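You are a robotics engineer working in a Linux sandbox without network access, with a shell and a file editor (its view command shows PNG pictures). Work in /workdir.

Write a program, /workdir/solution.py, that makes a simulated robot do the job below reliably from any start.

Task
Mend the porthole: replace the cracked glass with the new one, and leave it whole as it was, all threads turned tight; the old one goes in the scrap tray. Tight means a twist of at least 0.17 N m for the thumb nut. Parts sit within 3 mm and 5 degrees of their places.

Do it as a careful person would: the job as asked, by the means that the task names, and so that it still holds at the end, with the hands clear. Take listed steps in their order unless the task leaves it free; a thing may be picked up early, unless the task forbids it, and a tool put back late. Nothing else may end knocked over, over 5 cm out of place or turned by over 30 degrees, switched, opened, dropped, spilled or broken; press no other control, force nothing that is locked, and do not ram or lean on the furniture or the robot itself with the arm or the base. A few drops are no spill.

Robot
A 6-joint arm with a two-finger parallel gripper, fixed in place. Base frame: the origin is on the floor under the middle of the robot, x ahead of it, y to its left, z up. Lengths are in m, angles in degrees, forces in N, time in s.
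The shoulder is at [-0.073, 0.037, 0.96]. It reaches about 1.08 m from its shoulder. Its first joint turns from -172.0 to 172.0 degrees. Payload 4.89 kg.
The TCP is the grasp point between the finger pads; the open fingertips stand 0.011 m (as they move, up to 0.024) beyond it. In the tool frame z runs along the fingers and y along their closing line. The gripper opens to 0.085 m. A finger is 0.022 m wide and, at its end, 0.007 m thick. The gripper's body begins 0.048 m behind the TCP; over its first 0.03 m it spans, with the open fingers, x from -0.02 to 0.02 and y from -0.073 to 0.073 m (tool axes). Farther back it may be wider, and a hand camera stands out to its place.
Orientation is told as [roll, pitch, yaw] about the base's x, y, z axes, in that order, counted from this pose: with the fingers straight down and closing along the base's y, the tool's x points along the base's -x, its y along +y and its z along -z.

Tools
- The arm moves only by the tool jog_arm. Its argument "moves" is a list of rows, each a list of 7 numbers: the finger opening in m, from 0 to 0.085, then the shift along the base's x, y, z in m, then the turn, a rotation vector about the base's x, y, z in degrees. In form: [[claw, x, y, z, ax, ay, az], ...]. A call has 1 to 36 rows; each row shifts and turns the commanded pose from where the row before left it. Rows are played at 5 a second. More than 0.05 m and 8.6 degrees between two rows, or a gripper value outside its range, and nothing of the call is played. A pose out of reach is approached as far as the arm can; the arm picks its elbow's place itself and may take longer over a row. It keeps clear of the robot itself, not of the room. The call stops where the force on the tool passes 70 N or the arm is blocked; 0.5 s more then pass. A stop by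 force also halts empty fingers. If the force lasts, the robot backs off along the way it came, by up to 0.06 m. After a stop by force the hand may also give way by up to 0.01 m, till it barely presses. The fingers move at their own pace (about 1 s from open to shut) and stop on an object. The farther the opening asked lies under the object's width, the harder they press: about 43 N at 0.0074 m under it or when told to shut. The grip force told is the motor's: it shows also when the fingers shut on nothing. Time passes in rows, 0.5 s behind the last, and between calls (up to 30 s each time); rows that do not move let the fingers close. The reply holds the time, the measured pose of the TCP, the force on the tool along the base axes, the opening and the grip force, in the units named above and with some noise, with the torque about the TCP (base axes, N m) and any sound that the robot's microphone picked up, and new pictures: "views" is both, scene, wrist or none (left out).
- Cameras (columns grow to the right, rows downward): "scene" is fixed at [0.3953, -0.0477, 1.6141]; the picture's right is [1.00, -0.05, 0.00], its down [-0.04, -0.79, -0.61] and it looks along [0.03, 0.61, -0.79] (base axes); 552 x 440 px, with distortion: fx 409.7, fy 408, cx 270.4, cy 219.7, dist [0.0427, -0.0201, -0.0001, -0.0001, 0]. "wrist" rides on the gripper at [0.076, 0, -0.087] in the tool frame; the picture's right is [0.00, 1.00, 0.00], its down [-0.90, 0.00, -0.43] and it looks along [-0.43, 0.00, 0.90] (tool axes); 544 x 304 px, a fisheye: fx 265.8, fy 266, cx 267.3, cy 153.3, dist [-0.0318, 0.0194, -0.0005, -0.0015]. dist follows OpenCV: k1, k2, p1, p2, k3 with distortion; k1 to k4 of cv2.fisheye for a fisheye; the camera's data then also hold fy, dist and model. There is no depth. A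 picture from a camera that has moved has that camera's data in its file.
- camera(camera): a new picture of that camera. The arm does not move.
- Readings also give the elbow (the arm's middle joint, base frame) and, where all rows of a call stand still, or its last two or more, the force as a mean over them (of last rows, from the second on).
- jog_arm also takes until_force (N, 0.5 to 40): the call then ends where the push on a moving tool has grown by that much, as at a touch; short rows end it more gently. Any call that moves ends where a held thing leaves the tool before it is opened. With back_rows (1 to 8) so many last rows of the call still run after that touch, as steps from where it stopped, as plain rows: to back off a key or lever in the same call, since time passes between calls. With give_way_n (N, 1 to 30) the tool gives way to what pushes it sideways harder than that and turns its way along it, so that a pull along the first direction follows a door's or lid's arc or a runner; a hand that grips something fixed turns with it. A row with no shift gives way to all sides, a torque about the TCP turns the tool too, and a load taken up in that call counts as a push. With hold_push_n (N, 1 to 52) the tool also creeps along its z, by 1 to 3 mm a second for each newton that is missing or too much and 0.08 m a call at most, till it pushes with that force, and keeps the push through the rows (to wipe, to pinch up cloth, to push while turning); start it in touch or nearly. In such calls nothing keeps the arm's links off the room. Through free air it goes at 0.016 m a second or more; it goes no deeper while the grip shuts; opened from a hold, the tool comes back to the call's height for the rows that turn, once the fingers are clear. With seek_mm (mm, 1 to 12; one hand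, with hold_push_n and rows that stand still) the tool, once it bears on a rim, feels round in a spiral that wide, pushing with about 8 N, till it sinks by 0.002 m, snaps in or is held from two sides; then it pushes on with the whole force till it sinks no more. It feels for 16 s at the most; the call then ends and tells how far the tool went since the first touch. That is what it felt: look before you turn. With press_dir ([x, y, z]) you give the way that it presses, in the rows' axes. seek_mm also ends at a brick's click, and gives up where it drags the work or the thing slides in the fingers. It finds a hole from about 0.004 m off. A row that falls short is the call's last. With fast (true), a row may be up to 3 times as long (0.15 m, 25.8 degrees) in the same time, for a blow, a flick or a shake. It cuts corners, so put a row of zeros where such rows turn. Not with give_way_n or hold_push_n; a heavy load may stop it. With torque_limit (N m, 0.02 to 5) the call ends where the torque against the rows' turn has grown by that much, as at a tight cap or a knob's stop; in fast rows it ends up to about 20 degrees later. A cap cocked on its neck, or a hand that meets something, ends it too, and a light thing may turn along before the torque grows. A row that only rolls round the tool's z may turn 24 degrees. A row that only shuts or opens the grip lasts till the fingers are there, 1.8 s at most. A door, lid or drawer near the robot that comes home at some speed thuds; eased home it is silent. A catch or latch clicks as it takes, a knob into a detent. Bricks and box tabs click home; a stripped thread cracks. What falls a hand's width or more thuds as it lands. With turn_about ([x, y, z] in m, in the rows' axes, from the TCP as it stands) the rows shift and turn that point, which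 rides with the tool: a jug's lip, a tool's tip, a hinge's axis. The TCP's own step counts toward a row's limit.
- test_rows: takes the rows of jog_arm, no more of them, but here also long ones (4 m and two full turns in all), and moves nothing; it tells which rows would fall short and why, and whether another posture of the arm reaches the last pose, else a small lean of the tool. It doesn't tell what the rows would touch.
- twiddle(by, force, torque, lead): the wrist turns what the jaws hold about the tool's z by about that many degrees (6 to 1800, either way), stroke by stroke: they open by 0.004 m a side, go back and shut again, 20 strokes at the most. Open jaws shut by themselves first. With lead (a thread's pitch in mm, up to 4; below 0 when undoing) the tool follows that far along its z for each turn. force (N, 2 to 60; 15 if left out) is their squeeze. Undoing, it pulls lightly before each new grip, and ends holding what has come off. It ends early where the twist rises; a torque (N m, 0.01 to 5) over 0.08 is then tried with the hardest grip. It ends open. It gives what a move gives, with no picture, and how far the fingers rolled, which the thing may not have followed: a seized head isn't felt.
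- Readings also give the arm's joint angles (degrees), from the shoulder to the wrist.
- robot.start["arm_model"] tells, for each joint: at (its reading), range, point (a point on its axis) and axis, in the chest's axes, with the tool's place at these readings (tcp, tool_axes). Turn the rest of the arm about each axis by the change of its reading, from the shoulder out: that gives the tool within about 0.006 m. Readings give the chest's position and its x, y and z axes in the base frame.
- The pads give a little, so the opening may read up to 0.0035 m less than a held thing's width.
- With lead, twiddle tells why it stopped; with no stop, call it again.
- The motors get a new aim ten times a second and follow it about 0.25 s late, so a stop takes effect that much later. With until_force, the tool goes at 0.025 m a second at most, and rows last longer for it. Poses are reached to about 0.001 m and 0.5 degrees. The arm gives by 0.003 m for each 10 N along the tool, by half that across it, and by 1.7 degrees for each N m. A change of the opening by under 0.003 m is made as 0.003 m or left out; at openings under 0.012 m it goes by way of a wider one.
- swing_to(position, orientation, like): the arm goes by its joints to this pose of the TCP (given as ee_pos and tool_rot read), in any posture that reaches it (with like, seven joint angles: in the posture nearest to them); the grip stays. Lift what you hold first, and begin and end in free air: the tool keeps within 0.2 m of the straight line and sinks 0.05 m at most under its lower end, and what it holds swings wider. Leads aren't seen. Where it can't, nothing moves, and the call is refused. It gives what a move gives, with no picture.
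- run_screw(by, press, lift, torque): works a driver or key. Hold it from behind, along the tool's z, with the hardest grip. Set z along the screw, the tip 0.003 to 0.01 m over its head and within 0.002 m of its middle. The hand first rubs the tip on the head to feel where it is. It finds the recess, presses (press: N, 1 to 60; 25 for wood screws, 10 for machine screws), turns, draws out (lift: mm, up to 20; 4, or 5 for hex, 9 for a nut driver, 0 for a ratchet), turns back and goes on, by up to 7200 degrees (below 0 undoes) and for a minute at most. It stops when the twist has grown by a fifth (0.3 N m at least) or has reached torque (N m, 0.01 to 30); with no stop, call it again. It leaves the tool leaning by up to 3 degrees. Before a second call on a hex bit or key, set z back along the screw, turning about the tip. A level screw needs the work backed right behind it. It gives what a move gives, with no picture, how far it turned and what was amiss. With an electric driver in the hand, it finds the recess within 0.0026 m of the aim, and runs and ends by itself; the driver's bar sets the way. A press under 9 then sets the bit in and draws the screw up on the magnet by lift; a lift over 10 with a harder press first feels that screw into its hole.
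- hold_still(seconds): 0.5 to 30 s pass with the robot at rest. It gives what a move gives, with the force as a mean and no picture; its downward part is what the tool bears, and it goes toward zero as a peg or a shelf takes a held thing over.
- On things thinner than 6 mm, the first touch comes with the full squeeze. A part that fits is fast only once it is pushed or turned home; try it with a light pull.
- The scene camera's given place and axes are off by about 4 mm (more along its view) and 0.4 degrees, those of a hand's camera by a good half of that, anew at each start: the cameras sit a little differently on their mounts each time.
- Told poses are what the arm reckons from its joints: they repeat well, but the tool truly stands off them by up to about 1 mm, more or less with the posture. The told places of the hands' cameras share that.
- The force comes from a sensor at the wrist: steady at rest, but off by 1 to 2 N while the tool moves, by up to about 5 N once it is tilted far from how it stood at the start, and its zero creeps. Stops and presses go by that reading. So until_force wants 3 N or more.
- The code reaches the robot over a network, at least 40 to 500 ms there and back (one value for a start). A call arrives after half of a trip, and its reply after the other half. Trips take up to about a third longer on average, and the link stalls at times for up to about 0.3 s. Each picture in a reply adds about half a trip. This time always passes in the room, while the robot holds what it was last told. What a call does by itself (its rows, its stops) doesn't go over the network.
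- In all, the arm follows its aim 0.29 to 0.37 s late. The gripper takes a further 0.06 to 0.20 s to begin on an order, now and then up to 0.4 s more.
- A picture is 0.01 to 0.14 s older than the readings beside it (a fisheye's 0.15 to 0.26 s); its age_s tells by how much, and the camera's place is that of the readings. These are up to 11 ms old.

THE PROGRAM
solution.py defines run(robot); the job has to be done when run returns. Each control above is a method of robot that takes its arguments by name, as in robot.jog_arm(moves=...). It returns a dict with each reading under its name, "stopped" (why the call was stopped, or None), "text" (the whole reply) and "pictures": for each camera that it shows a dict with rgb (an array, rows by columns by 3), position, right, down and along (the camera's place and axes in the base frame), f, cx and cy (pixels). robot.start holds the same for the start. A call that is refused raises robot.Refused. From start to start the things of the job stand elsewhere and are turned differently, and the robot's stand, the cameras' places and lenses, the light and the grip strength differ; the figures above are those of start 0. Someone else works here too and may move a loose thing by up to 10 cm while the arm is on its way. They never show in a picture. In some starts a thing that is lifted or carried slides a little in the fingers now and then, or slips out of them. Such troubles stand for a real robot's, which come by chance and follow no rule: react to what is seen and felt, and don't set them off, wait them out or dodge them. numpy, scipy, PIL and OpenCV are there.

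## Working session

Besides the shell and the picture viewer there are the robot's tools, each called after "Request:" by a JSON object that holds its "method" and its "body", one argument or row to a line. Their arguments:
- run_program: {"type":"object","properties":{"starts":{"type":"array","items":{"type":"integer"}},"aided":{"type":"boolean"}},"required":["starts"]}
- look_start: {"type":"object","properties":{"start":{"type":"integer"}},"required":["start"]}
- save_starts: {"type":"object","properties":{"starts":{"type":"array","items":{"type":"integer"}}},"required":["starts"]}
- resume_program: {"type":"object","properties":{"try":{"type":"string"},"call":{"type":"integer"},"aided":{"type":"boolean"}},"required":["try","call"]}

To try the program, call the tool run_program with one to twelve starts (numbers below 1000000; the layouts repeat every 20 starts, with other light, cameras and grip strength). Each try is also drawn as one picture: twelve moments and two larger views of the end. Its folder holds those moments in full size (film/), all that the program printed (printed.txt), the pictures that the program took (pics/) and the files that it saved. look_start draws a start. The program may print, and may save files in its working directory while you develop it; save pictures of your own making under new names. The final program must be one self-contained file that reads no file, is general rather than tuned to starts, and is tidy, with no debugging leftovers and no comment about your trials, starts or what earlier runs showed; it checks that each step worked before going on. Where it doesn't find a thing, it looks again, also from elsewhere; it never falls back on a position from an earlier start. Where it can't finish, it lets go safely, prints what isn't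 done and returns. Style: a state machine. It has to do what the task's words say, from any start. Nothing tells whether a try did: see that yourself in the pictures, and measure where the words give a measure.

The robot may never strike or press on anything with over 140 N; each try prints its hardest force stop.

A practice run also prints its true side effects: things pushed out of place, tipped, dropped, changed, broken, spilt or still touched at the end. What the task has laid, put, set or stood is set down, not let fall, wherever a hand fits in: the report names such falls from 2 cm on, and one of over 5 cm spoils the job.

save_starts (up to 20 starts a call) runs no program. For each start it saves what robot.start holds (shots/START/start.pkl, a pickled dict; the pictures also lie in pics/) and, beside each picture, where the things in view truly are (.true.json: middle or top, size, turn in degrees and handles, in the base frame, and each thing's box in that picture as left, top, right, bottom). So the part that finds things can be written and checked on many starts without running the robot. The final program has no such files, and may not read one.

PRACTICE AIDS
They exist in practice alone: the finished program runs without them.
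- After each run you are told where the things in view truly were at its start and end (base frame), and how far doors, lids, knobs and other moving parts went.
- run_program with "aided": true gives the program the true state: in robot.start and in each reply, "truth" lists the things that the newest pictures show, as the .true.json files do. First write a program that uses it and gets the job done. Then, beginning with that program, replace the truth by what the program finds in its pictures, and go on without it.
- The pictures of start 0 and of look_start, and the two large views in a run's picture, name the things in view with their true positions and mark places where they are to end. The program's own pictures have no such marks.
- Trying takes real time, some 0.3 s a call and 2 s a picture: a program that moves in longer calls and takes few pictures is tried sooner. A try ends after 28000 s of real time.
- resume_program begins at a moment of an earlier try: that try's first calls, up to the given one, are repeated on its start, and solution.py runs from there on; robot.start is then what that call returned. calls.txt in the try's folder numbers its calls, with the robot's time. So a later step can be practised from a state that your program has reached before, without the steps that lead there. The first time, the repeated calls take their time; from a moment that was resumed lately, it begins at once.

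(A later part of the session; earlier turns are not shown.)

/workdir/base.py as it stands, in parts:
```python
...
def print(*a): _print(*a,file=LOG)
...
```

View /workdir/v/a.png

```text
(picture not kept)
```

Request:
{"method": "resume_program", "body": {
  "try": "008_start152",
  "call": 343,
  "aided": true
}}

```text
start 152: the program ran to its end; ended at 877 s after 126 calls; force stops 0; side effects: none; picture: runs/009_start152/film.png
truly, at the start (base frame, m): porthole frame middle [0.641, 0.427, 0.774], turned -85.0 degrees; glass middle [0.651, 0.276, 0.758], turned -47.0 degrees; porthole gasket middle [0.641, 0.427, 0.783], turned -85.0 degrees; porthole bezel middle [0.653, 0.428, 0.792], turned -85.0 degrees; porthole guard middle [0.653, 0.428, 0.806], turned -85.0 degrees; thumb nut middle [0.688, 0.431, 0.807], turned -85.0 degrees; thumb nut middle [0.615, 0.466, 0.807], turned -85.0 degrees; thumb nut middle [0.621, 0.385, 0.807], turned -85.0 degrees; cracked glass middle [0.641, 0.427, 0.776], turned -85.0 degrees; scrap top [0.619, 0.616, 0.744], turned -97.0 degrees
truly, at the end (base frame, m): porthole frame middle [0.639, 0.428, 0.774], turned -85.0 degrees; glass middle [0.639, 0.428, 0.776], turned -48.0 degrees; porthole gasket middle [0.639, 0.428, 0.783], turned -85.0 degrees; porthole bezel middle [0.651, 0.429, 0.792], turned -85.0 degrees; porthole guard middle [0.65, 0.429, 0.806], turned -84.0 degrees; thumb nut middle [0.685, 0.431, 0.807], turned -176.0 degrees; thumb nut middle [0.612, 0.466, 0.807], turned -103.0 degrees; thumb nut middle [0.618, 0.385, 0.807], turned 24.0 degrees; cracked glass middle [0.618, 0.616, 0.752], turned -85.0 degrees; scrap top [0.619, 0.616, 0.744], turned -97.0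 degrees; leaflet middle [0.916, 0.396, 0.873], turned -88.0 degrees; scrap tray middle [0.619, 0.616, 0.756], turned -97.0 degrees; porthole parts board middle [0.643, 0.196, 0.745], turned -94.0 degrees; duster middle [0.648, 0.769, 0.76], its own corners [[0.53, 0.774, 0.741], [0.651, 0.828, 0.741], [0.76, 0.689, 0.765], [0.728, 0.783, 0.758]], 21% lying open; white lead middle [0.648, 0.02, 0.743]
```

```bash
cd /workdir; d=$(ls -d runs/* | tail -1); egrep  'PROF|TRUTH (thumb|porthole gas)|^tl|^round' $d/log.txt | cut -c1-620; tail -7 $d/log.txt | head -2
```

```text
PROF 178:0.05 172:0.05 167:0.06 161:0.12 155:0.18 149:0.34
   TRUTH porthole gasket [0.639, 0.428, 0.783] -85.0 0 [0.779, 0.787]
   TRUTH thumb nut [0.686, 0.432, 0.807] -134.0 0 [0.8, 0.814]
PROF -176:0.06 178:0.35
   TRUTH porthole gasket [0.639, 0.428, 0.783] -85.0 0 [0.779, 0.787]
   TRUTH thumb nut [0.612, 0.466, 0.807] -103.0 0 [0.8, 0.814]
PROF 178:0.12 172:0.16 166:0.18 160:0.18 154:0.29
   TRUTH porthole gasket [0.639, 0.428, 0.783] -85.0 0 [0.779, 0.787]
   TRUTH thumb nut [0.619, 0.385, 0.807] 25.0 0 [0.8, 0.814]
PROF 121:0.27 117:0.20 112:0.08 108:0.11 105:0.13 100:0.14 96:0.13 92:0.17 88:0.18 85:0.21 81:0.26 77:0.32
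   TRUTH porthole gasket [0.639, 0.428, 0.783] -85.0 0 [0.779, 0.787]
   TRUTH thumb nut [0.686, 0.432, 0.807] -176.0 0 [0.8, 0.814]
PROF 126:0.11 122:0.24 118:0.34
   TRUTH porthole gasket [0.639, 0.428, 0.783] -85.0 0 [0.779, 0.787]
   TRUTH thumb nut [0.612, 0.466, 0.807] -105.0 0 [0.8, 0.814]
PROF 120:0.27 116:0.27 111:0.19 107:0.12 103:0.10 99:0.27 96:0.42
   TRUTH porthole gasket [0.639, 0.428, 0.783] -85.0 0 [0.779, 0.787]
   TRUTH thumb nut [0.618, 0.385, 0.807] 24.0 0 [0.8, 0.814]
PROF -72:-0.12 -68:-0.19 -64:-0.18 -60:-0.17 -56:-0.11 -52:-0.10 -48:-0.08 -44:-0.07 -40:-0.07 -36:-0.05 -32:-0.27 -28:-0.07
PROF -8:-0.03 12:-0.02 32:-0.01 52:-0.02 72:-0.02
   TRUTH porthole gasket [0.639, 0.428, 0.783] -85.0 0 [0.779, 0.788]
   TRUTH thumb nut [0.685, 0.431, 0.808] -34.0 0 [0.801, 0.815]
tl t=832.3 [0.6849, 0.4315, 0.831] [-0.1, -0.2, -25.4] F [-0.5, 0.1, 0.5] T [0.03, -0.12, -0.04] w 0.0241 43.6 q 24.5 50.0 stopped in row 21: the torque grew by the amount asked; the commanded pose is now the meas
   TRUTH porthole gasket [0.639, 0.428, 0.783] -85.0 0 [0.779, 0.788]
   TRUTH thumb nut [0.685, 0.431, 0.807] -131.0 0 [0.8, 0.814]
PROF -28:0.23 -31:0.23 -34:0.06 -37:0.09 -40:0.09 -43:0.10 -46:0.10 -49:0.11 -52:0.15 -55:0.16 -58:0.18 -61:0.18 -64:0.20 -67:0.22 -70:0.26 -73:0.35
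   TRUTH porthole gasket [0.639, 0.428, 0.783] -85.0 0 [0.779, 0.787]
   TRUTH thumb nut [0.685, 0.431, 0.807] -175.0 0 [0.8, 0.814]
round 4e-05 t=860.6 [0.6854, 0.4312, 0.9007] [0.0, -0.3, -71.8] F [0.4, 0.7, 0.0] T [-0.11, 0.03, 0.01] w 0.0346 0.1 q 24.5 96.3 
round 6e-05 t=868.6 [0.689, 0.4312, 0.8999] [0.0, -0.3, -70.3] F [-0.6, 0.0, 0.7] T [0.0, -0.1, 0.01] w 0.0346 0.1 q 24.4 94.7 
round 0.00014 t=876.6 [0.6925, 0.4316, 0.8998] [0.0, -0.3, -68.7] F [-1.4, 0.7, 0.8] T [-0.11, -0.22, 0.01] w 0.0346 0.0 q 24.3 93.1 
   TRUTH thumb nut [0.685, 0.431, 0.807] -175.0 0 [0.8, 0.814]
open t=851.1 [0.6854, 0.431, 0.8308] [0.0, -0.3, -73.3] F [-0.3, 1.0, 1.1] T [-0.13, -0.05, 0.01] w 0.0346 0.0 q 24.5 97.8 
```

```bash
cd /workdir && ls && cat base.py && cat e7.py && cat show.py && ls runs runs/*
```

```text
base.py
dump.py
e1.py
e2.py
e3.py
e4.py
e5.py
e6.py
e7.py
e8.py
pics
runs
shots
show.py
solution.py
start0
v
import numpy as np, cv2, pickle
from scipy.spatial.transform import Rotation as Rot
LOG=open('log.txt','w',buffering=1)
_print=print
def print(*a): _print(*a,file=LOG)
R0=np.diag([-1.,1.,-1.])
def ori(yaw=0.,pitch=0.,roll=0.):
    return Rot.from_euler('xyz',[roll,pitch,yaw],degrees=True).as_matrix()@R0
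class Arm:
    def __init__(s,robot):
        s.r=robot; s.last=robot.start; s.p=np.array(s.last['ee_pos'],float)
        e=s.last['tool_rot']; s.R=ori(e[2],e[1],e[0]); s.w=0.085; s.n=0; s.truth=s.last.get('truth')
    def sync(s):
        s.p=np.array(s.last['ee_pos'],float); e=s.last['tool_rot']; s.R=ori(e[2],e[1],e[0])
    def take(s,o,tag=''):
        s.last=o
        if o.get('truth'): s.truth=o['truth']
        print(tag,'t=%.1f'%o['time'],o['ee_pos'],o['tool_rot'],'F',o['ft_force'],'T',o['wrist_torque'],'w',o['width'],o['grip_force'],'q',o['joint angles'][0],o['joint angles'][6],(o['stopped'] or '')[:90])
        ex=[l for l in o['text'].split('\n') if l.split(':')[0] not in ('time','ee_pos','tool_rot','ft_force','wrist_torque','width','grip_force','joint angles','elbow','chest position','chest axes')]
        ex=[l for l in ex if not l.startswith('joints allow') and not l.startswith('stopped')]
        if ex: print('     >>',' | '.join(ex)[:600])
        return o
    def move(s,p=None,R=None,w=None,step=0.04,hold=0,tag='move',**kw):
        p=s.p if p is None else np.array(p,float); R=s.R if R is None else R
        if w is not None: s.w=w
        d=p-s.p; rv=Rot.from_matrix(R@s.R.T).as_rotvec(degrees=True)
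        n=max(1,int(np.ceil(max(np.linalg.norm(d)/step,np.linalg.norm(rv)/8.0))))
        rows=[[s.w,*(d/n),*(rv/n)]]*n+[[s.w,0,0,0,0,0,0]]*hold
        rows=[[float(x) for x in r] for r in rows]
        while rows:
            o=s.take(s.r.jog_arm(moves=rows[:36],**kw),tag); rows=rows[36:]
            if o['stopped']: s.sync(); return o
        s.p=p; s.R=R
        return o
    def snap(s,name,cam='wrist'):
        o=s.r.camera(camera=cam)
        if o.get('truth'): s.truth=o['truth']
        pickle.dump(o,open(f'{s.n:03d}_{name}.pkl','wb')); s.n+=1
        return o
    def things(s,name):
        t=s.truth
        if isinstance(t,dict): t=t.get('things',t)
        return [x for x in t if x['name']==name]

    def rows(s,rows,tag='rows',**kw):
        rows=[[float(x) for x in r] for r in rows]
        o=s.take(s.r.jog_arm(moves=rows,**kw),tag)
        s.w=rows[-1][0]
        if o['stopped']: s.sync()
        else:
            for r in rows:
                s.p=s.p+np.array(r[1:4]); s.R=Rot.from_rotvec(r[4:],degrees=True).as_matrix()@s.R
        return o
    def roll_to(s,q7,**kw):
        d=s.last['joint angles'][6]-q7
        n=max(1,int(np.ceil(abs(d)/24)))
        return s.rows([[s.w,0,0,0,0,0,d/n]]*n,'roll',**kw)
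def tr(a,*names):
    o=a.r.camera(camera='scene'); a.truth=o['truth']
    for x in a.truth:
        if any(n in x['name'] for n in names): print('    TRUTH',x['name'],x.get('centre'),x.get('yaw'),x.get('tilt'),x.get('foot_top_z'))
def ext(w): return 0.011+np.sqrt(0.0575**2-(0.037-(0.085-w)/2)**2)-0.044
def look(a,p,yaw=0,pitch=0,name='look',w=None):
    a.move(p,R=ori(yaw,pitch),hold=1,w=w); o=a.snap(name); return o
def near(a,name,p):
    t=a.things(name)
    if not t: print('MISSING',name); return None
    x=min(t,key=lambda x:np.linalg.norm(np.array(x['centre'][:2])-p[:2])); c=np.array(x['centre']); y=x['yaw']+90
    if name in('porthole bezel','porthole guard'): c=c-0.01175*np.array([np.cos(np.radians(y)),np.sin(np.radians(y)),0])
    if np.linalg.norm(c[:2]-p[:2])>0.004: print('MOVED',name,p,c,x)
    return c,y
def U(y): return np.array([np.cos(np.radians(y)),np.sin(np.radians(y)),0])
def at(p,z): return np.array([p[0],p[1],z])
def lay(a,xy,z,wopen,name):
    a.snap(name+'_held'); a.move(at(xy,0.86),hold=1); a.snap(name+'_held'); a.move(at(xy,z+0.006),step=0.03)
    a.move(at(xy,z-0.006),step=0.002,until_force=3,tag='down'); a.rows([[wopen,0,0,0,0,0,0]],'open'); a.move(at(xy,0.86))
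def find(a,name,p,yaw):
    a.move(at(a.p,0.87)); look(a,at(p,0.90),yaw,name=name.split()[-1]+'_far',w=0.085); p,y=near(a,name,p)
    look(a,at(p,0.81),yaw,name=name.split()[-1]+'_near'); return near(a,name,p)
def frame(a,c,yaw):
    a.move(at(a.p,0.87)); look(a,at(c,0.86),yaw,name='frame',w=0.085); return near(a,'porthole frame',c)
def run(robot):
    a=Arm(robot)
    f=a.things('porthole frame')[0]; c=np.array(f['centre']); yaw=f['yaw']+90
    G=a.things('glass')[0]; g=np.array(G['centre']); tray=np.array(a.things('scrap')[0]['top'])
    look(a,[c[0]-0.02,c[1],1.06],0,15,'survey')
    board=a.things('porthole parts board')[0]['centre']
    look(a,[c[0],c[1],0.93],0,0,'cal')
    for y in (-90,0,90,179): look(a,[c[0],c[1],0.86],y,0,'cal')
    a.roll_to(30)
    look(a,at(g,0.92),0,0,'glass')
    for y in (-70,70,0): look(a,at(g,0.85),y,0,'glass')
    look(a,at(g,0.81),0,0,'glass'); a.move(at(g,0.9))
    look(a,at(tray,0.9),0,0,'tray')
    if G['tilt']>0: return
    spots=[]
    def spot(r):
        best=None
        for x in np.arange(0.40+r,0.79-r,0.005):
            for y in np.arange(c[1]-0.35,c[1]+0.25,0.005):
                p=np.array([x,y])
                if np.max(np.abs(p-c[:2]))<0.105+r or np.max(np.abs(p-board[:2]))<0.125+r or np.linalg.norm(p-tray[:2])<0.09+r: continue
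                if any(np.linalg.norm(p-q)<r+s for q,s in spots): continue
                d=np.linalg.norm(p-c[:2])
                if best is None or d<best[0]: best=(d,p)
        spots.append((best[1],r)); return best[1]
    pb=spot(0.055); pg=spot(0.055); pn=[spot(0.028) for i in range(3)]
    print('SPOTS',spots)
    for i in range(3):
        c,yaw=frame(a,c,yaw); n=c+0.047*U(yaw+120*i)
        a.move(at(n,0.86),w=0.034); a.roll_to(166); a.move(at(n,0.831),step=0.02)
        for k in range(9):
            a.rows([[0.016,0,0,0,0,0,0]]+[[0.016,0,0,0.000066,0,0,23.8]]*14,'stroke%d'%k)
            if k>=6:
                o=a.move(a.p+[0,0,0.004],step=0.002,until_force=5,tag='pull')
                if not o['stopped']: break
            a.rows([[0.032,0,0,0,0,0,0]]+[[0.032,0,0,0,0,0,-23.8]]*14,'back')
        a.move(at(a.p,0.86),step=0.02); a.roll_to(30); lay(a,pn[i],0.771,0.04,'nut')
    c,yaw=frame(a,c,yaw)
    a.move(at(c,0.86),R=ori(yaw),w=0.03); a.move(at(c,0.833),step=0.02); a.rows([[0.0,0,0,0,0,0,0]],'grip'); a.snap('guard_grip')
    a.move(at(c,0.848),step=0.003,until_force=8); a.move(at(c,0.87)); lay(a,pg,0.777,0.035,'guard')
    c,yaw=frame(a,c,yaw); p=c+0.002*U(yaw)
    a.move(at(p,0.86),R=ori(yaw),w=0.072); a.move(at(p,0.808),step=0.02); a.rows([[0.05,0,0,0,0,0,0]],'grip'); a.snap('bezel_grip')
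    a.move(at(p,0.84),step=0.003,until_force=8,tag='lift'); a.move(at(p,0.86)); lay(a,pb,0.769,0.072,'bezel')
    c,yaw=frame(a,c,yaw)
    k,_=near(a,'porthole gasket',pb) or (pb,0)
    if np.linalg.norm(k[:2]-pb)>0.01: print('GASKET STAYED'); return
    a.move(at(c,0.86),R=ori(yaw),w=0.066); a.move(at(c,0.797),step=0.02); a.rows([[0.043,0,0,0,0,0,0]],'grip'); a.move(at(c,0.86),step=0.02)
    lay(a,tray,0.773,0.064,'old')
    c,yaw=frame(a,c,yaw)
    g,_=find(a,'glass',g,yaw)
    a.move(at(g,0.81),w=0.07); a.move(at(g,g[2]+0.0207),step=0.02); a.rows([[0.043,0,0,0,0,0,0]],'grip'); a.snap('new_grip')
    a.move(at(g,0.86)); a.move(at(c,0.86),hold=1); a.snap('new_held'); a.move(at(c,0.806),hold=1); a.snap('new_held')
    a.move(at(c,0.790),step=0.001,until_force=5,tag='down'); a.rows([[0.064,0,0,0,0,0,0]],'open')
    c,yaw=frame(a,c,yaw)
    b,by=find(a,'porthole bezel',pb,yaw); p=b+0.002*U(by)
    a.move(at(p,0.81),w=0.072,R=ori(by)); a.move(at(p,0.769),step=0.02); a.rows([[0.05,0,0,0,0,0,0]],'grip'); a.snap('bezel_grip')
    a.move(at(p,0.86)); p=c+0.002*U(yaw); a.move(at(p,0.86),R=ori(yaw)); a.move(at(p,0.836),hold=1); a.snap('bezel_held')
    a.move(at(p,0.802),step=0.002,until_force=5,tag='down'); a.move(a.p-[0,0,0.006],step=0.001,until_force=12,tag='push')
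    a.rows([[0.072,0,0,0,0,0,0]],'open')
    c,yaw=frame(a,c,yaw)
    b,by=find(a,'porthole guard',pg,yaw)
    a.move(at(b,0.81),w=0.03,R=ori(by)); a.move(at(b,0.777),step=0.02); a.rows([[0.0,0,0,0,0,0,0]],'grip'); a.snap('guard_grip')
    a.move(at(b,0.87)); a.move(at(c,0.87),R=ori(yaw)); a.move(at(c,0.851),hold=1); a.snap('guard_held')
    a.move(at(c,0.828),step=0.002,until_force=5,tag='down'); a.rows([[0.03,0,0,0,0,0,0]],'open')
    def show(tag):
        o=a.snap(tag)
        print('TRUTH',tag,[(x['name'][-5:],x['centre'],x['yaw'],x['tilt']) for x in o['truth'] if x['name'] in('porthole gasket','thumb nut') and x['centre'][2]>0.77])
    for i in range(3):
        c,yaw=frame(a,c,yaw); s=c+0.047*U(yaw+120*i)
        n,_=find(a,'thumb nut',pn[i],0)
        a.move(at(n,0.81),w=0.04); a.move(at(n,0.771),step=0.02); a.rows([[0.016,0,0,0,0,0,0]],'grip'); a.snap('nut_grip')
        a.move(at(n,0.86)); a.move(at(s,0.86)); a.roll_to(-166); a.move(at(s,0.843),hold=1); a.snap('nut_held')
        a.move(at(s,0.832),step=0.001,until_force=4,tag='down'); z=a.p[2]
        for k in range(6):
            a.rows([[0.016,*(at(s,z-0.0005-0.000926*k)-a.p),0,0,0]]+[[0.016,0,0,-0.000066,0,0,-23.8]]*14,'stroke%d'%k,torque_limit=0.15)
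            if k==0: show('first')
            if k<5: a.rows([[0.032,0,0,0,0,0,0]]+[[0.032,0,0,0,0,0,(a.last['joint angles'][6]+166)/14]]*14,'back')
        show('six'); a.rows([[0.034,0,0,0,0,0,0]],'open')
    for r in range(3):
      for i in range(3):
        c,yaw=frame(a,c,yaw); s=c+0.047*U(yaw+120*i)
        a.move(at(s,0.86),w=0.034); a.roll_to(-166); a.move(at(s,0.8315),step=0.02)
        o=a.rows([[0.016,0,0,0,0,0,0]]+[[0.016,0,0,-0.00003,0,0,-10]]*33,'round%d'%r,torque_limit=0.15); show('round'); a.take(robot.hold_still(seconds=0.5))
        a.rows([[0.034,0,0,0,0,0,0]],'open')
      if o['stopped']: break
    frame(a,c,yaw); show('end')
import sys,cv2,numpy as np,glob
# usage: show.py out scale cols files...
out,sc,cols=sys.argv[1],float(sys.argv[2]),int(sys.argv[3])
ims=[]
for f in sys.argv[4:]:
    crop=None
    if '@' in f: f,c=f.split('@'); crop=list(map(int,c.split(',')))
    f=sorted(glob.glob(f))[0]
    if f.endswith('.pkl'):
        import pickle
        o=pickle.load(open(f,'rb')); p=o.get('pictures',{'x':o}); im=list(p.values())[0]['rgb'][:,:,::-1].copy()
    else: im=cv2.imread(f)
    if crop: im=im[crop[1]:crop[3],crop[0]:crop[2]]
    im=cv2.resize(im,None,fx=sc,fy=sc,interpolation=cv2.INTER_CUBIC)
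    cv2.putText(im,f.split('/')[-1][:-4],(3,12),0,0.45,(0,255,255),1)
    ims.append(im)
H=max(i.shape[0] for i in ims);W=max(i.shape[1] for i in ims)
ims=[cv2.copyMakeBorder(i,0,H-i.shape[0],0,W-i.shape[1],0) for i in ims]
while len(ims)%cols: ims.append(ims[0]*0)
cv2.imwrite(out,np.vstack([np.hstack(ims[i:i+cols]) for i in range(0,len(ims),cols)]))
runs:
002_start0
003_start0
004_start0
004_start1
005_start0
005_start13
005_start6
005_start9
006_start0
007_start0
007_start1
007_start2
008_start110
008_start131
008_start137
008_start152
008_start168
008_start181
008_start22
008_start43
008_start65
008_start87
009_start152

runs/002_start0:
000_hi.pkl
001_lo.pkl
002_top.pkl
003_y90.pkl
004_side.pkl
005_board.pkl
006_board.pkl
007_glass.pkl
008_glass.pkl
calls.txt
film
film.png
pics
printed.txt
solution.py

runs/003_start0:
000_nut.pkl
001_nut.pkl
002_tw.pkl
003_tw.pkl
004_tw.pkl
calls.txt
film
film.png
pics
printed.txt
solution.py

runs/004_start0:
000_held.pkl
calls.txt
film
film.png
pics
printed.txt
solution.py

runs/004_start1:
000_held.pkl
calls.txt
film
film.png
pics
printed.txt
solution.py

runs/005_start0:
000_cal.pkl
001_cal.pkl
002_cal.pkl
003_cal.pkl
004_cal.pkl
005_cal.pkl
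006_held.pkl
007_laid.pkl
008_held.pkl
009_laid.pkl
010_held.pkl
011_laid.pkl
012_guard.pkl
013_guard_side.pkl
014_guard_grip.pkl
015_guard_up.pkl
016_laid.pkl
017_bezel.pkl
018_bezel_side.pkl
019_bezel_grip.pkl
020_bezel_up.pkl
021_laid.pkl
022_gasket.pkl
023_gasket_side.pkl
024_gasket_grip.pkl
025_gasket_up.pkl
calls.txt
film
film.png
log.txt
pics
printed.txt
solution.py

runs/005_start13:
000_cal.pkl
001_cal.pkl
002_cal.pkl
003_cal.pkl
004_cal.pkl
005_cal.pkl
006_held.pkl
007_laid.pkl
008_held.pkl
009_laid.pkl
010_held.pkl
011_laid.pkl
012_guard.pkl
013_guard_side.pkl
014_guard_grip.pkl
015_guard_up.pkl
016_laid.pkl
017_bezel.pkl
018_bezel_side.pkl
019_bezel_grip.pkl
020_bezel_up.pkl
021_laid.pkl
022_gasket.pkl
023_gasket_side.pkl
024_gasket_grip.pkl
025_gasket_up.pkl
calls.txt
film
film.png
log.txt
pics
printed.txt
solution.py

runs/005_start6:
000_cal.pkl
001_cal.pkl
002_cal.pkl
003_cal.pkl
004_cal.pkl
005_cal.pkl
006_held.pkl
007_laid.pkl
008_held.pkl
009_laid.pkl
010_held.pkl
011_laid.pkl
012_guard.pkl
013_guard_side.pkl
014_guard_grip.pkl
015_guard_up.pkl
016_laid.pkl
017_bezel.pkl
018_bezel_side.pkl
019_bezel_grip.pkl
020_bezel_up.pkl
021_laid.pkl
022_gasket.pkl
023_gasket_side.pkl
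024_gasket_grip.pkl
025_gasket_up.pkl
calls.txt
film
film.png
log.txt
pics
printed.txt
solution.py

runs/005_start9:
000_cal.pkl
001_cal.pkl
002_cal.pkl
003_cal.pkl
004_cal.pkl
005_cal.pkl
006_held.pkl
007_laid.pkl
008_held.pkl
009_laid.pkl
010_held.pkl
011_laid.pkl
012_guard.pkl
013_guard_side.pkl
014_guard_grip.pkl
015_guard_up.pkl
016_laid.pkl
017_bezel.pkl
018_bezel_side.pkl
019_bezel_grip.pkl
020_bezel_up.pkl
021_laid.pkl
022_gasket.pkl
023_gasket_side.pkl
024_gasket_grip.pkl
025_gasket_up.pkl
calls.txt
film
film.png
log.txt
pics
printed.txt
solution.py

runs/006_start0:
000_old_grip.pkl
001_old_up.pkl
002_old_tray.pkl
003_old_laid.pkl
004_empty.pkl
005_empty_side.pkl
006_new_grip.pkl
007_new_over.pkl
008_new_near.pkl
009_new_in.pkl
010_bezel_grip.pkl
011_bezel_near.pkl
012_bezel_in.pkl
013_guard_grip.pkl
014_guard_near.pkl
015_guard_in.pkl
016_nut_grip.pkl
017_nut_near.pkl
calls.txt
film
film.png
log.txt
pics
printed.txt
solution.py

runs/007_start0:
calls.txt
film
film.png
log.txt
pics
printed.txt
solution.py

runs/007_start1:
calls.txt
film
film.png
log.txt
pics
printed.txt
solution.py

runs/007_start2:
calls.txt
film
film.png
log.txt
pics
printed.txt
solution.py

runs/008_start110:
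000_survey.pkl
001_cal.pkl
002_cal.pkl
003_cal.pkl
004_cal.pkl
005_cal.pkl
006_glass.pkl
007_glass.pkl
008_glass.pkl
009_glass.pkl
010_glass.pkl
011_tray.pkl
calls.txt
film
film.png
log.txt
pics
printed.txt
solution.py

runs/008_start131:
000_survey.pkl
001_cal.pkl
002_cal.pkl
003_cal.pkl
004_cal.pkl
005_cal.pkl
006_glass.pkl
007_glass.pkl
008_glass.pkl
009_glass.pkl
010_glass.pkl
011_tray.pkl
calls.txt
film
film.png
log.txt
pics
printed.txt
solution.py

runs/008_start137:
000_survey.pkl
001_cal.pkl
002_cal.pkl
003_cal.pkl
004_cal.pkl
005_cal.pkl
006_glass.pkl
007_glass.pkl
008_glass.pkl
009_glass.pkl
010_glass.pkl
011_tray.pkl
012_frame.pkl
013_nut_held.pkl
014_nut_held.pkl
015_frame.pkl
016_nut_held.pkl
017_nut_held.pkl
018_frame.pkl
019_nut_held.pkl
020_nut_held.pkl
021_frame.pkl
022_guard_grip.pkl
023_guard_held.pkl
024_guard_held.pkl
025_frame.pkl
026_bezel_grip.pkl
027_bezel_held.pkl
028_bezel_held.pkl
029_frame.pkl
calls.txt
film
film.png
log.txt
pics
printed.txt
solution.py

runs/008_start152:
000_survey.pkl
001_cal.pkl
002_cal.pkl
003_cal.pkl
004_cal.pkl
005_cal.pkl
006_glass.pkl
007_glass.pkl
008_glass.pkl
009_glass.pkl
010_glass.pkl
011_tray.pkl
012_frame.pkl
013_nut_held.pkl
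014_nut_held.pkl
015_frame.pkl
016_nut_held.pkl
017_nut_held.pkl
018_frame.pkl
019_nut_held.pkl
020_nut_held.pkl
021_frame.pkl
022_guard_grip.pkl
023_guard_held.pkl
024_guard_held.pkl
025_frame.pkl
026_bezel_grip.pkl
027_bezel_held.pkl
028_bezel_held.pkl
029_frame.pkl
030_old_held.pkl
031_old_held.pkl
032_frame.pkl
033_glass_far.pkl
034_glass_near.pkl
035_new_grip.pkl
036_new_held.pkl
037_new_held.pkl
038_frame.pkl
039_bezel_far.pkl
040_bezel_near.pkl
041_bezel_grip.pkl
042_bezel_held.pkl
043_frame.pkl
044_guard_far.pkl
045_guard_near.pkl
046_guard_grip.pkl
047_guard_held.pkl
048_frame.pkl
049_nut_far.pkl
050_nut_near.pkl
051_nut_grip.pkl
052_nut_held.pkl
053_first.pkl
054_six.pkl
055_frame.pkl
056_nut_far.pkl
057_nut_near.pkl
058_nut_grip.pkl
059_nut_held.pkl
060_first.pkl
061_six.pkl
062_frame.pkl
063_nut_far.pkl
064_nut_near.pkl
065_nut_grip.pkl
066_nut_held.pkl
067_first.pkl
068_six.pkl
069_frame.pkl
070_round.pkl
071_frame.pkl
072_round.pkl
073_frame.pkl
074_round.pkl
075_frame.pkl
076_end.pkl
calls.txt
film
film.png
log.txt
pics
printed.txt
solution.py

runs/008_start168:
000_survey.pkl
001_cal.pkl
002_cal.pkl
003_cal.pkl
004_cal.pkl
005_cal.pkl
006_glass.pkl
007_glass.pkl
008_glass.pkl
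009_glass.pkl
010_glass.pkl
011_tray.pkl
012_frame.pkl
013_nut_held.pkl
014_nut_held.pkl
015_frame.pkl
016_nut_held.pkl
017_nut_held.pkl
018_frame.pkl
019_nut_held.pkl
020_nut_held.pkl
021_frame.pkl
022_guard_grip.pkl
023_guard_held.pkl
024_guard_held.pkl
025_frame.pkl
026_bezel_grip.pkl
027_bezel_held.pkl
028_bezel_held.pkl
029_frame.pkl
calls.txt
film
film.png
log.txt
pics
printed.txt
solution.py

runs/008_start181:
000_survey.pkl
001_cal.pkl
002_cal.pkl
003_cal.pkl
004_cal.pkl
005_cal.pkl
006_glass.pkl
007_glass.pkl
008_glass.pkl
009_glass.pkl
010_glass.pkl
011_tray.pkl
012_frame.pkl
013_nut_held.pkl
014_nut_held.pkl
015_frame.pkl
016_nut_held.pkl
017_nut_held.pkl
018_frame.pkl
019_nut_held.pkl
020_nut_held.pkl
021_frame.pkl
022_guard_grip.pkl
023_guard_held.pkl
024_guard_held.pkl
025_frame.pkl
026_bezel_grip.pkl
027_bezel_held.pkl
028_bezel_held.pkl
029_frame.pkl
030_old_held.pkl
031_old_held.pkl
032_frame.pkl
033_glass_far.pkl
034_glass_near.pkl
035_new_grip.pkl
036_new_held.pkl
037_new_held.pkl
038_frame.pkl
039_bezel_far.pkl
040_bezel_near.pkl
041_bezel_grip.pkl
042_bezel_held.pkl
043_frame.pkl
044_guard_far.pkl
045_guard_near.pkl
046_guard_grip.pkl
047_guard_held.pkl
048_frame.pkl
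049_nut_far.pkl
050_nut_near.pkl
051_nut_grip.pkl
052_nut_held.pkl
053_first.pkl
054_six.pkl
055_frame.pkl
056_nut_far.pkl
057_nut_near.pkl
058_nut_grip.pkl
059_nut_held.pkl
060_first.pkl
061_six.pkl
062_frame.pkl
063_nut_far.pkl
064_nut_near.pkl
065_nut_grip.pkl
066_nut_held.pkl
067_first.pkl
068_six.pkl
069_frame.pkl
070_round.pkl
071_frame.pkl
072_round.pkl
073_frame.pkl
074_round.pkl
075_frame.pkl
076_round.pkl
077_frame.pkl
078_round.pkl
079_frame.pkl
080_round.pkl
081_frame.pkl
082_round.pkl
083_frame.pkl
084_round.pkl
085_frame.pkl
086_round.pkl
087_frame.pkl
088_end.pkl
calls.txt
film
film.png
log.txt
pics
printed.txt
solution.py

runs/008_start22:
000_survey.pkl
001_cal.pkl
002_cal.pkl
003_cal.pkl
004_cal.pkl
005_cal.pkl
006_glass.pkl
007_glass.pkl
008_glass.pkl
009_glass.pkl
010_glass.pkl
011_tray.pkl
calls.txt
film
film.png
log.txt
pics
printed.txt
solution.py

runs/008_start43:
000_survey.pkl
001_cal.pkl
002_cal.pkl
003_cal.pkl
004_cal.pkl
005_cal.pkl
006_glass.pkl
007_glass.pkl
008_glass.pkl
009_glass.pkl
010_glass.pkl
011_tray.pkl
calls.txt
film
film.png
log.txt
pics
printed.txt
solution.py

runs/008_start65:
000_survey.pkl
001_cal.pkl
002_cal.pkl
003_cal.pkl
004_cal.pkl
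005_cal.pkl
006_glass.pkl
007_glass.pkl
008_glass.pkl
009_glass.pkl
010_glass.pkl
011_tray.pkl
calls.txt
film
film.png
log.txt
pics
printed.txt
solution.py

runs/008_start87:
000_survey.pkl
001_cal.pkl
002_cal.pkl
003_cal.pkl
004_cal.pkl
005_cal.pkl
006_glass.pkl
007_glass.pkl
008_glass.pkl
009_glass.pkl
010_glass.pkl
011_tray.pkl
calls.txt
film
film.png
log.txt
pics
printed.txt
solution.py

runs/009_start152:
calls.txt
film
film.png
log.txt
pics
printed.txt
solution.py
```

```bash
cd /workdir && python3 show.py v/a.png 1.0 3 runs/008_start152/000_survey.pkl runs/008_start152/001_cal.pkl runs/008_start152/002_cal.pkl runs/008_start152/012_frame.pkl runs/008_start152/021_frame.pkl runs/008_start152/025_frame.pkl runs/008_start152/029_frame.pkl runs/008_start152/032_frame.pkl runs/008_start152/038_frame.pkl runs/008_start152/033_glass_far.pkl runs/008_start152/034_glass_near.pkl runs/008_start152/035_new_grip.pkl && python3 show.py v/b.png 1.0 3 runs/008_start181/000_survey.pkl runs/008_start181/039_bezel_far.pkl runs/008_start181/040_bezel_near.pkl runs/008_start181/041_bezel_grip.pkl runs/008_start181/042_bezel_held.pkl runs/008_start152/044_guard_far.pkl runs/008_start152/045_guard_near.pkl runs/008_start152/046_guard_grip.pkl runs/008_start152/047_guard_held.pkl runs/008_start152/049_nut_far.pkl runs/008_start152/050_nut_near.pkl runs/008_start152/052_nut_held.pkl; python3 -c "
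import pickle
o=pickle.load(open('runs/008_start152/012_frame.pkl','rb'))
print({k:v for k,v in o.items() if k not in('pictures',)})
print({k:v for k,v in o['pictures']['wrist'].items() if k!='rgb'})
"
```

```text
{'stopped': None, 'text': 'taken', 'taken': '', 'truth': [{'name': 'porthole frame', 'centre': [0.641, 0.427, 0.774], 'size': [0.17, 0.17, 0.069], 'yaw': -85.0, 'tilt': 0, 'foot_top_z': [0.74, 0.809]}, {'name': 'glass', 'centre': [0.651, 0.276, 0.758], 'size': [0.052, 0.052, 0.016], 'yaw': -47.0, 'tilt': 0, 'foot_top_z': [0.75, 0.766]}, {'name': 'porthole gasket', 'centre': [0.641, 0.427, 0.783], 'size': [0.058, 0.058, 0.008], 'yaw': -85.0, 'tilt': 0, 'foot_top_z': [0.779, 0.787]}, {'name': 'porthole bezel', 'centre': [0.653, 0.428, 0.792], 'size': [0.099, 0.088, 0.009], 'yaw': -85.0, 'tilt': 0, 'foot_top_z': [0.787, 0.796]}, {'name': 'porthole guard', 'centre': [0.653, 0.428, 0.806], 'size': [0.099, 0.088, 0.02], 'yaw': -85.0, 'tilt': 0, 'foot_top_z': [0.796, 0.816]}, {'name': 'thumb nut', 'centre': [0.688, 0.431, 0.807], 'size': [0.025, 0.025, 0.014], 'yaw': -85.0, 'tilt': 0, 'foot_top_z': [0.8, 0.814]}, {'name': 'thumb nut', 'centre': [0.615, 0.466, 0.807], 'size': [0.025, 0.025, 0.014], 'yaw': -85.0, 'tilt': 0, 'foot_top_z': [0.8, 0.814]}, {'name': 'thumb nut', 'centre': [0.621, 0.385, 0.807], 'size': [0.025, 0.025, 0.014], 'yaw': -85.0, 'tilt': 0, 'foot_top_z': [0.8, 0.814]}, {'name': 'cracked glass', 'centre': [0.641, 0.427, 0.776], 'size': [0.052, 0.052, 0.016], 'yaw': -85.0, 'tilt': 0, 'foot_top_z': [0.768, 0.784]}, {'name': 'scrap', 'top': [0.619, 0.616, 0.744], 'size': [0.124, 0.114], 'yaw': -97.0}, {'name': 'scrap tray', 'centre': [0.619, 0.616, 0.756], 'size': [0.13, 0.12, 0.032], 'yaw': -97.0, 'tilt': 0, 'foot_top_z': [0.74, 0.772]}, {'name': 'porthole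 parts board', 'centre': [0.643, 0.196, 0.745], 'size': [0.23, 0.23, 0.01], 'yaw': -94.0, 'tilt': 0, 'foot_top_z': [0.74, 0.75]}, {'name': 'leaflet', 'centre': [0.916, 0.396, 0.873], 'size': [0.42, 0.193, 0.265], 'yaw': -88.0, 'tilt': 0, 'foot_top_z': [0.74, 1.005]}, {'name': 'duster', 'centre': [0.648, 0.769, 0.76], 'corners': [[0.546, 0.822, 0.757], [0.53, 0.774, 0.741], [0.76, 0.689, 0.765], [0.742, 0.817, 0.742]], 'top_z': 0.807, 'own_corners': [[0.53, 0.774, 0.741], [0.651, 0.828, 0.741], [0.76, 0.689, 0.765], [0.728, 0.783, 0.758]], 'lies_open': 0.21}, {'name': 'white lead', 'centre': [0.648, 0.02, 0.743], 'corners': [[0.569, 0.035, 0.746], [0.569, 0.005, 0.746], [0.715, 0.009, 0.742], [0.714, 0.031, 0.742]], 'top_z': 0.746}]}
{'position': array([0.5657, 0.4203, 0.9469]), 'right': array([-8.650e-02,  9.963e-01,  2.000e-04]), 'down': array([0.9008, 0.0781, 0.4272]), 'along': array([ 0.4256,  0.0371, -0.9042]), 'f': 265.8, 'cx': 267.3, 'cy': 153.3, 'fy': 266.0, 'dist': array([-0.0318,  0.0194, -0.0005, -0.0015]), 'model': 'fisheye', 'age_s': 0.169}
```

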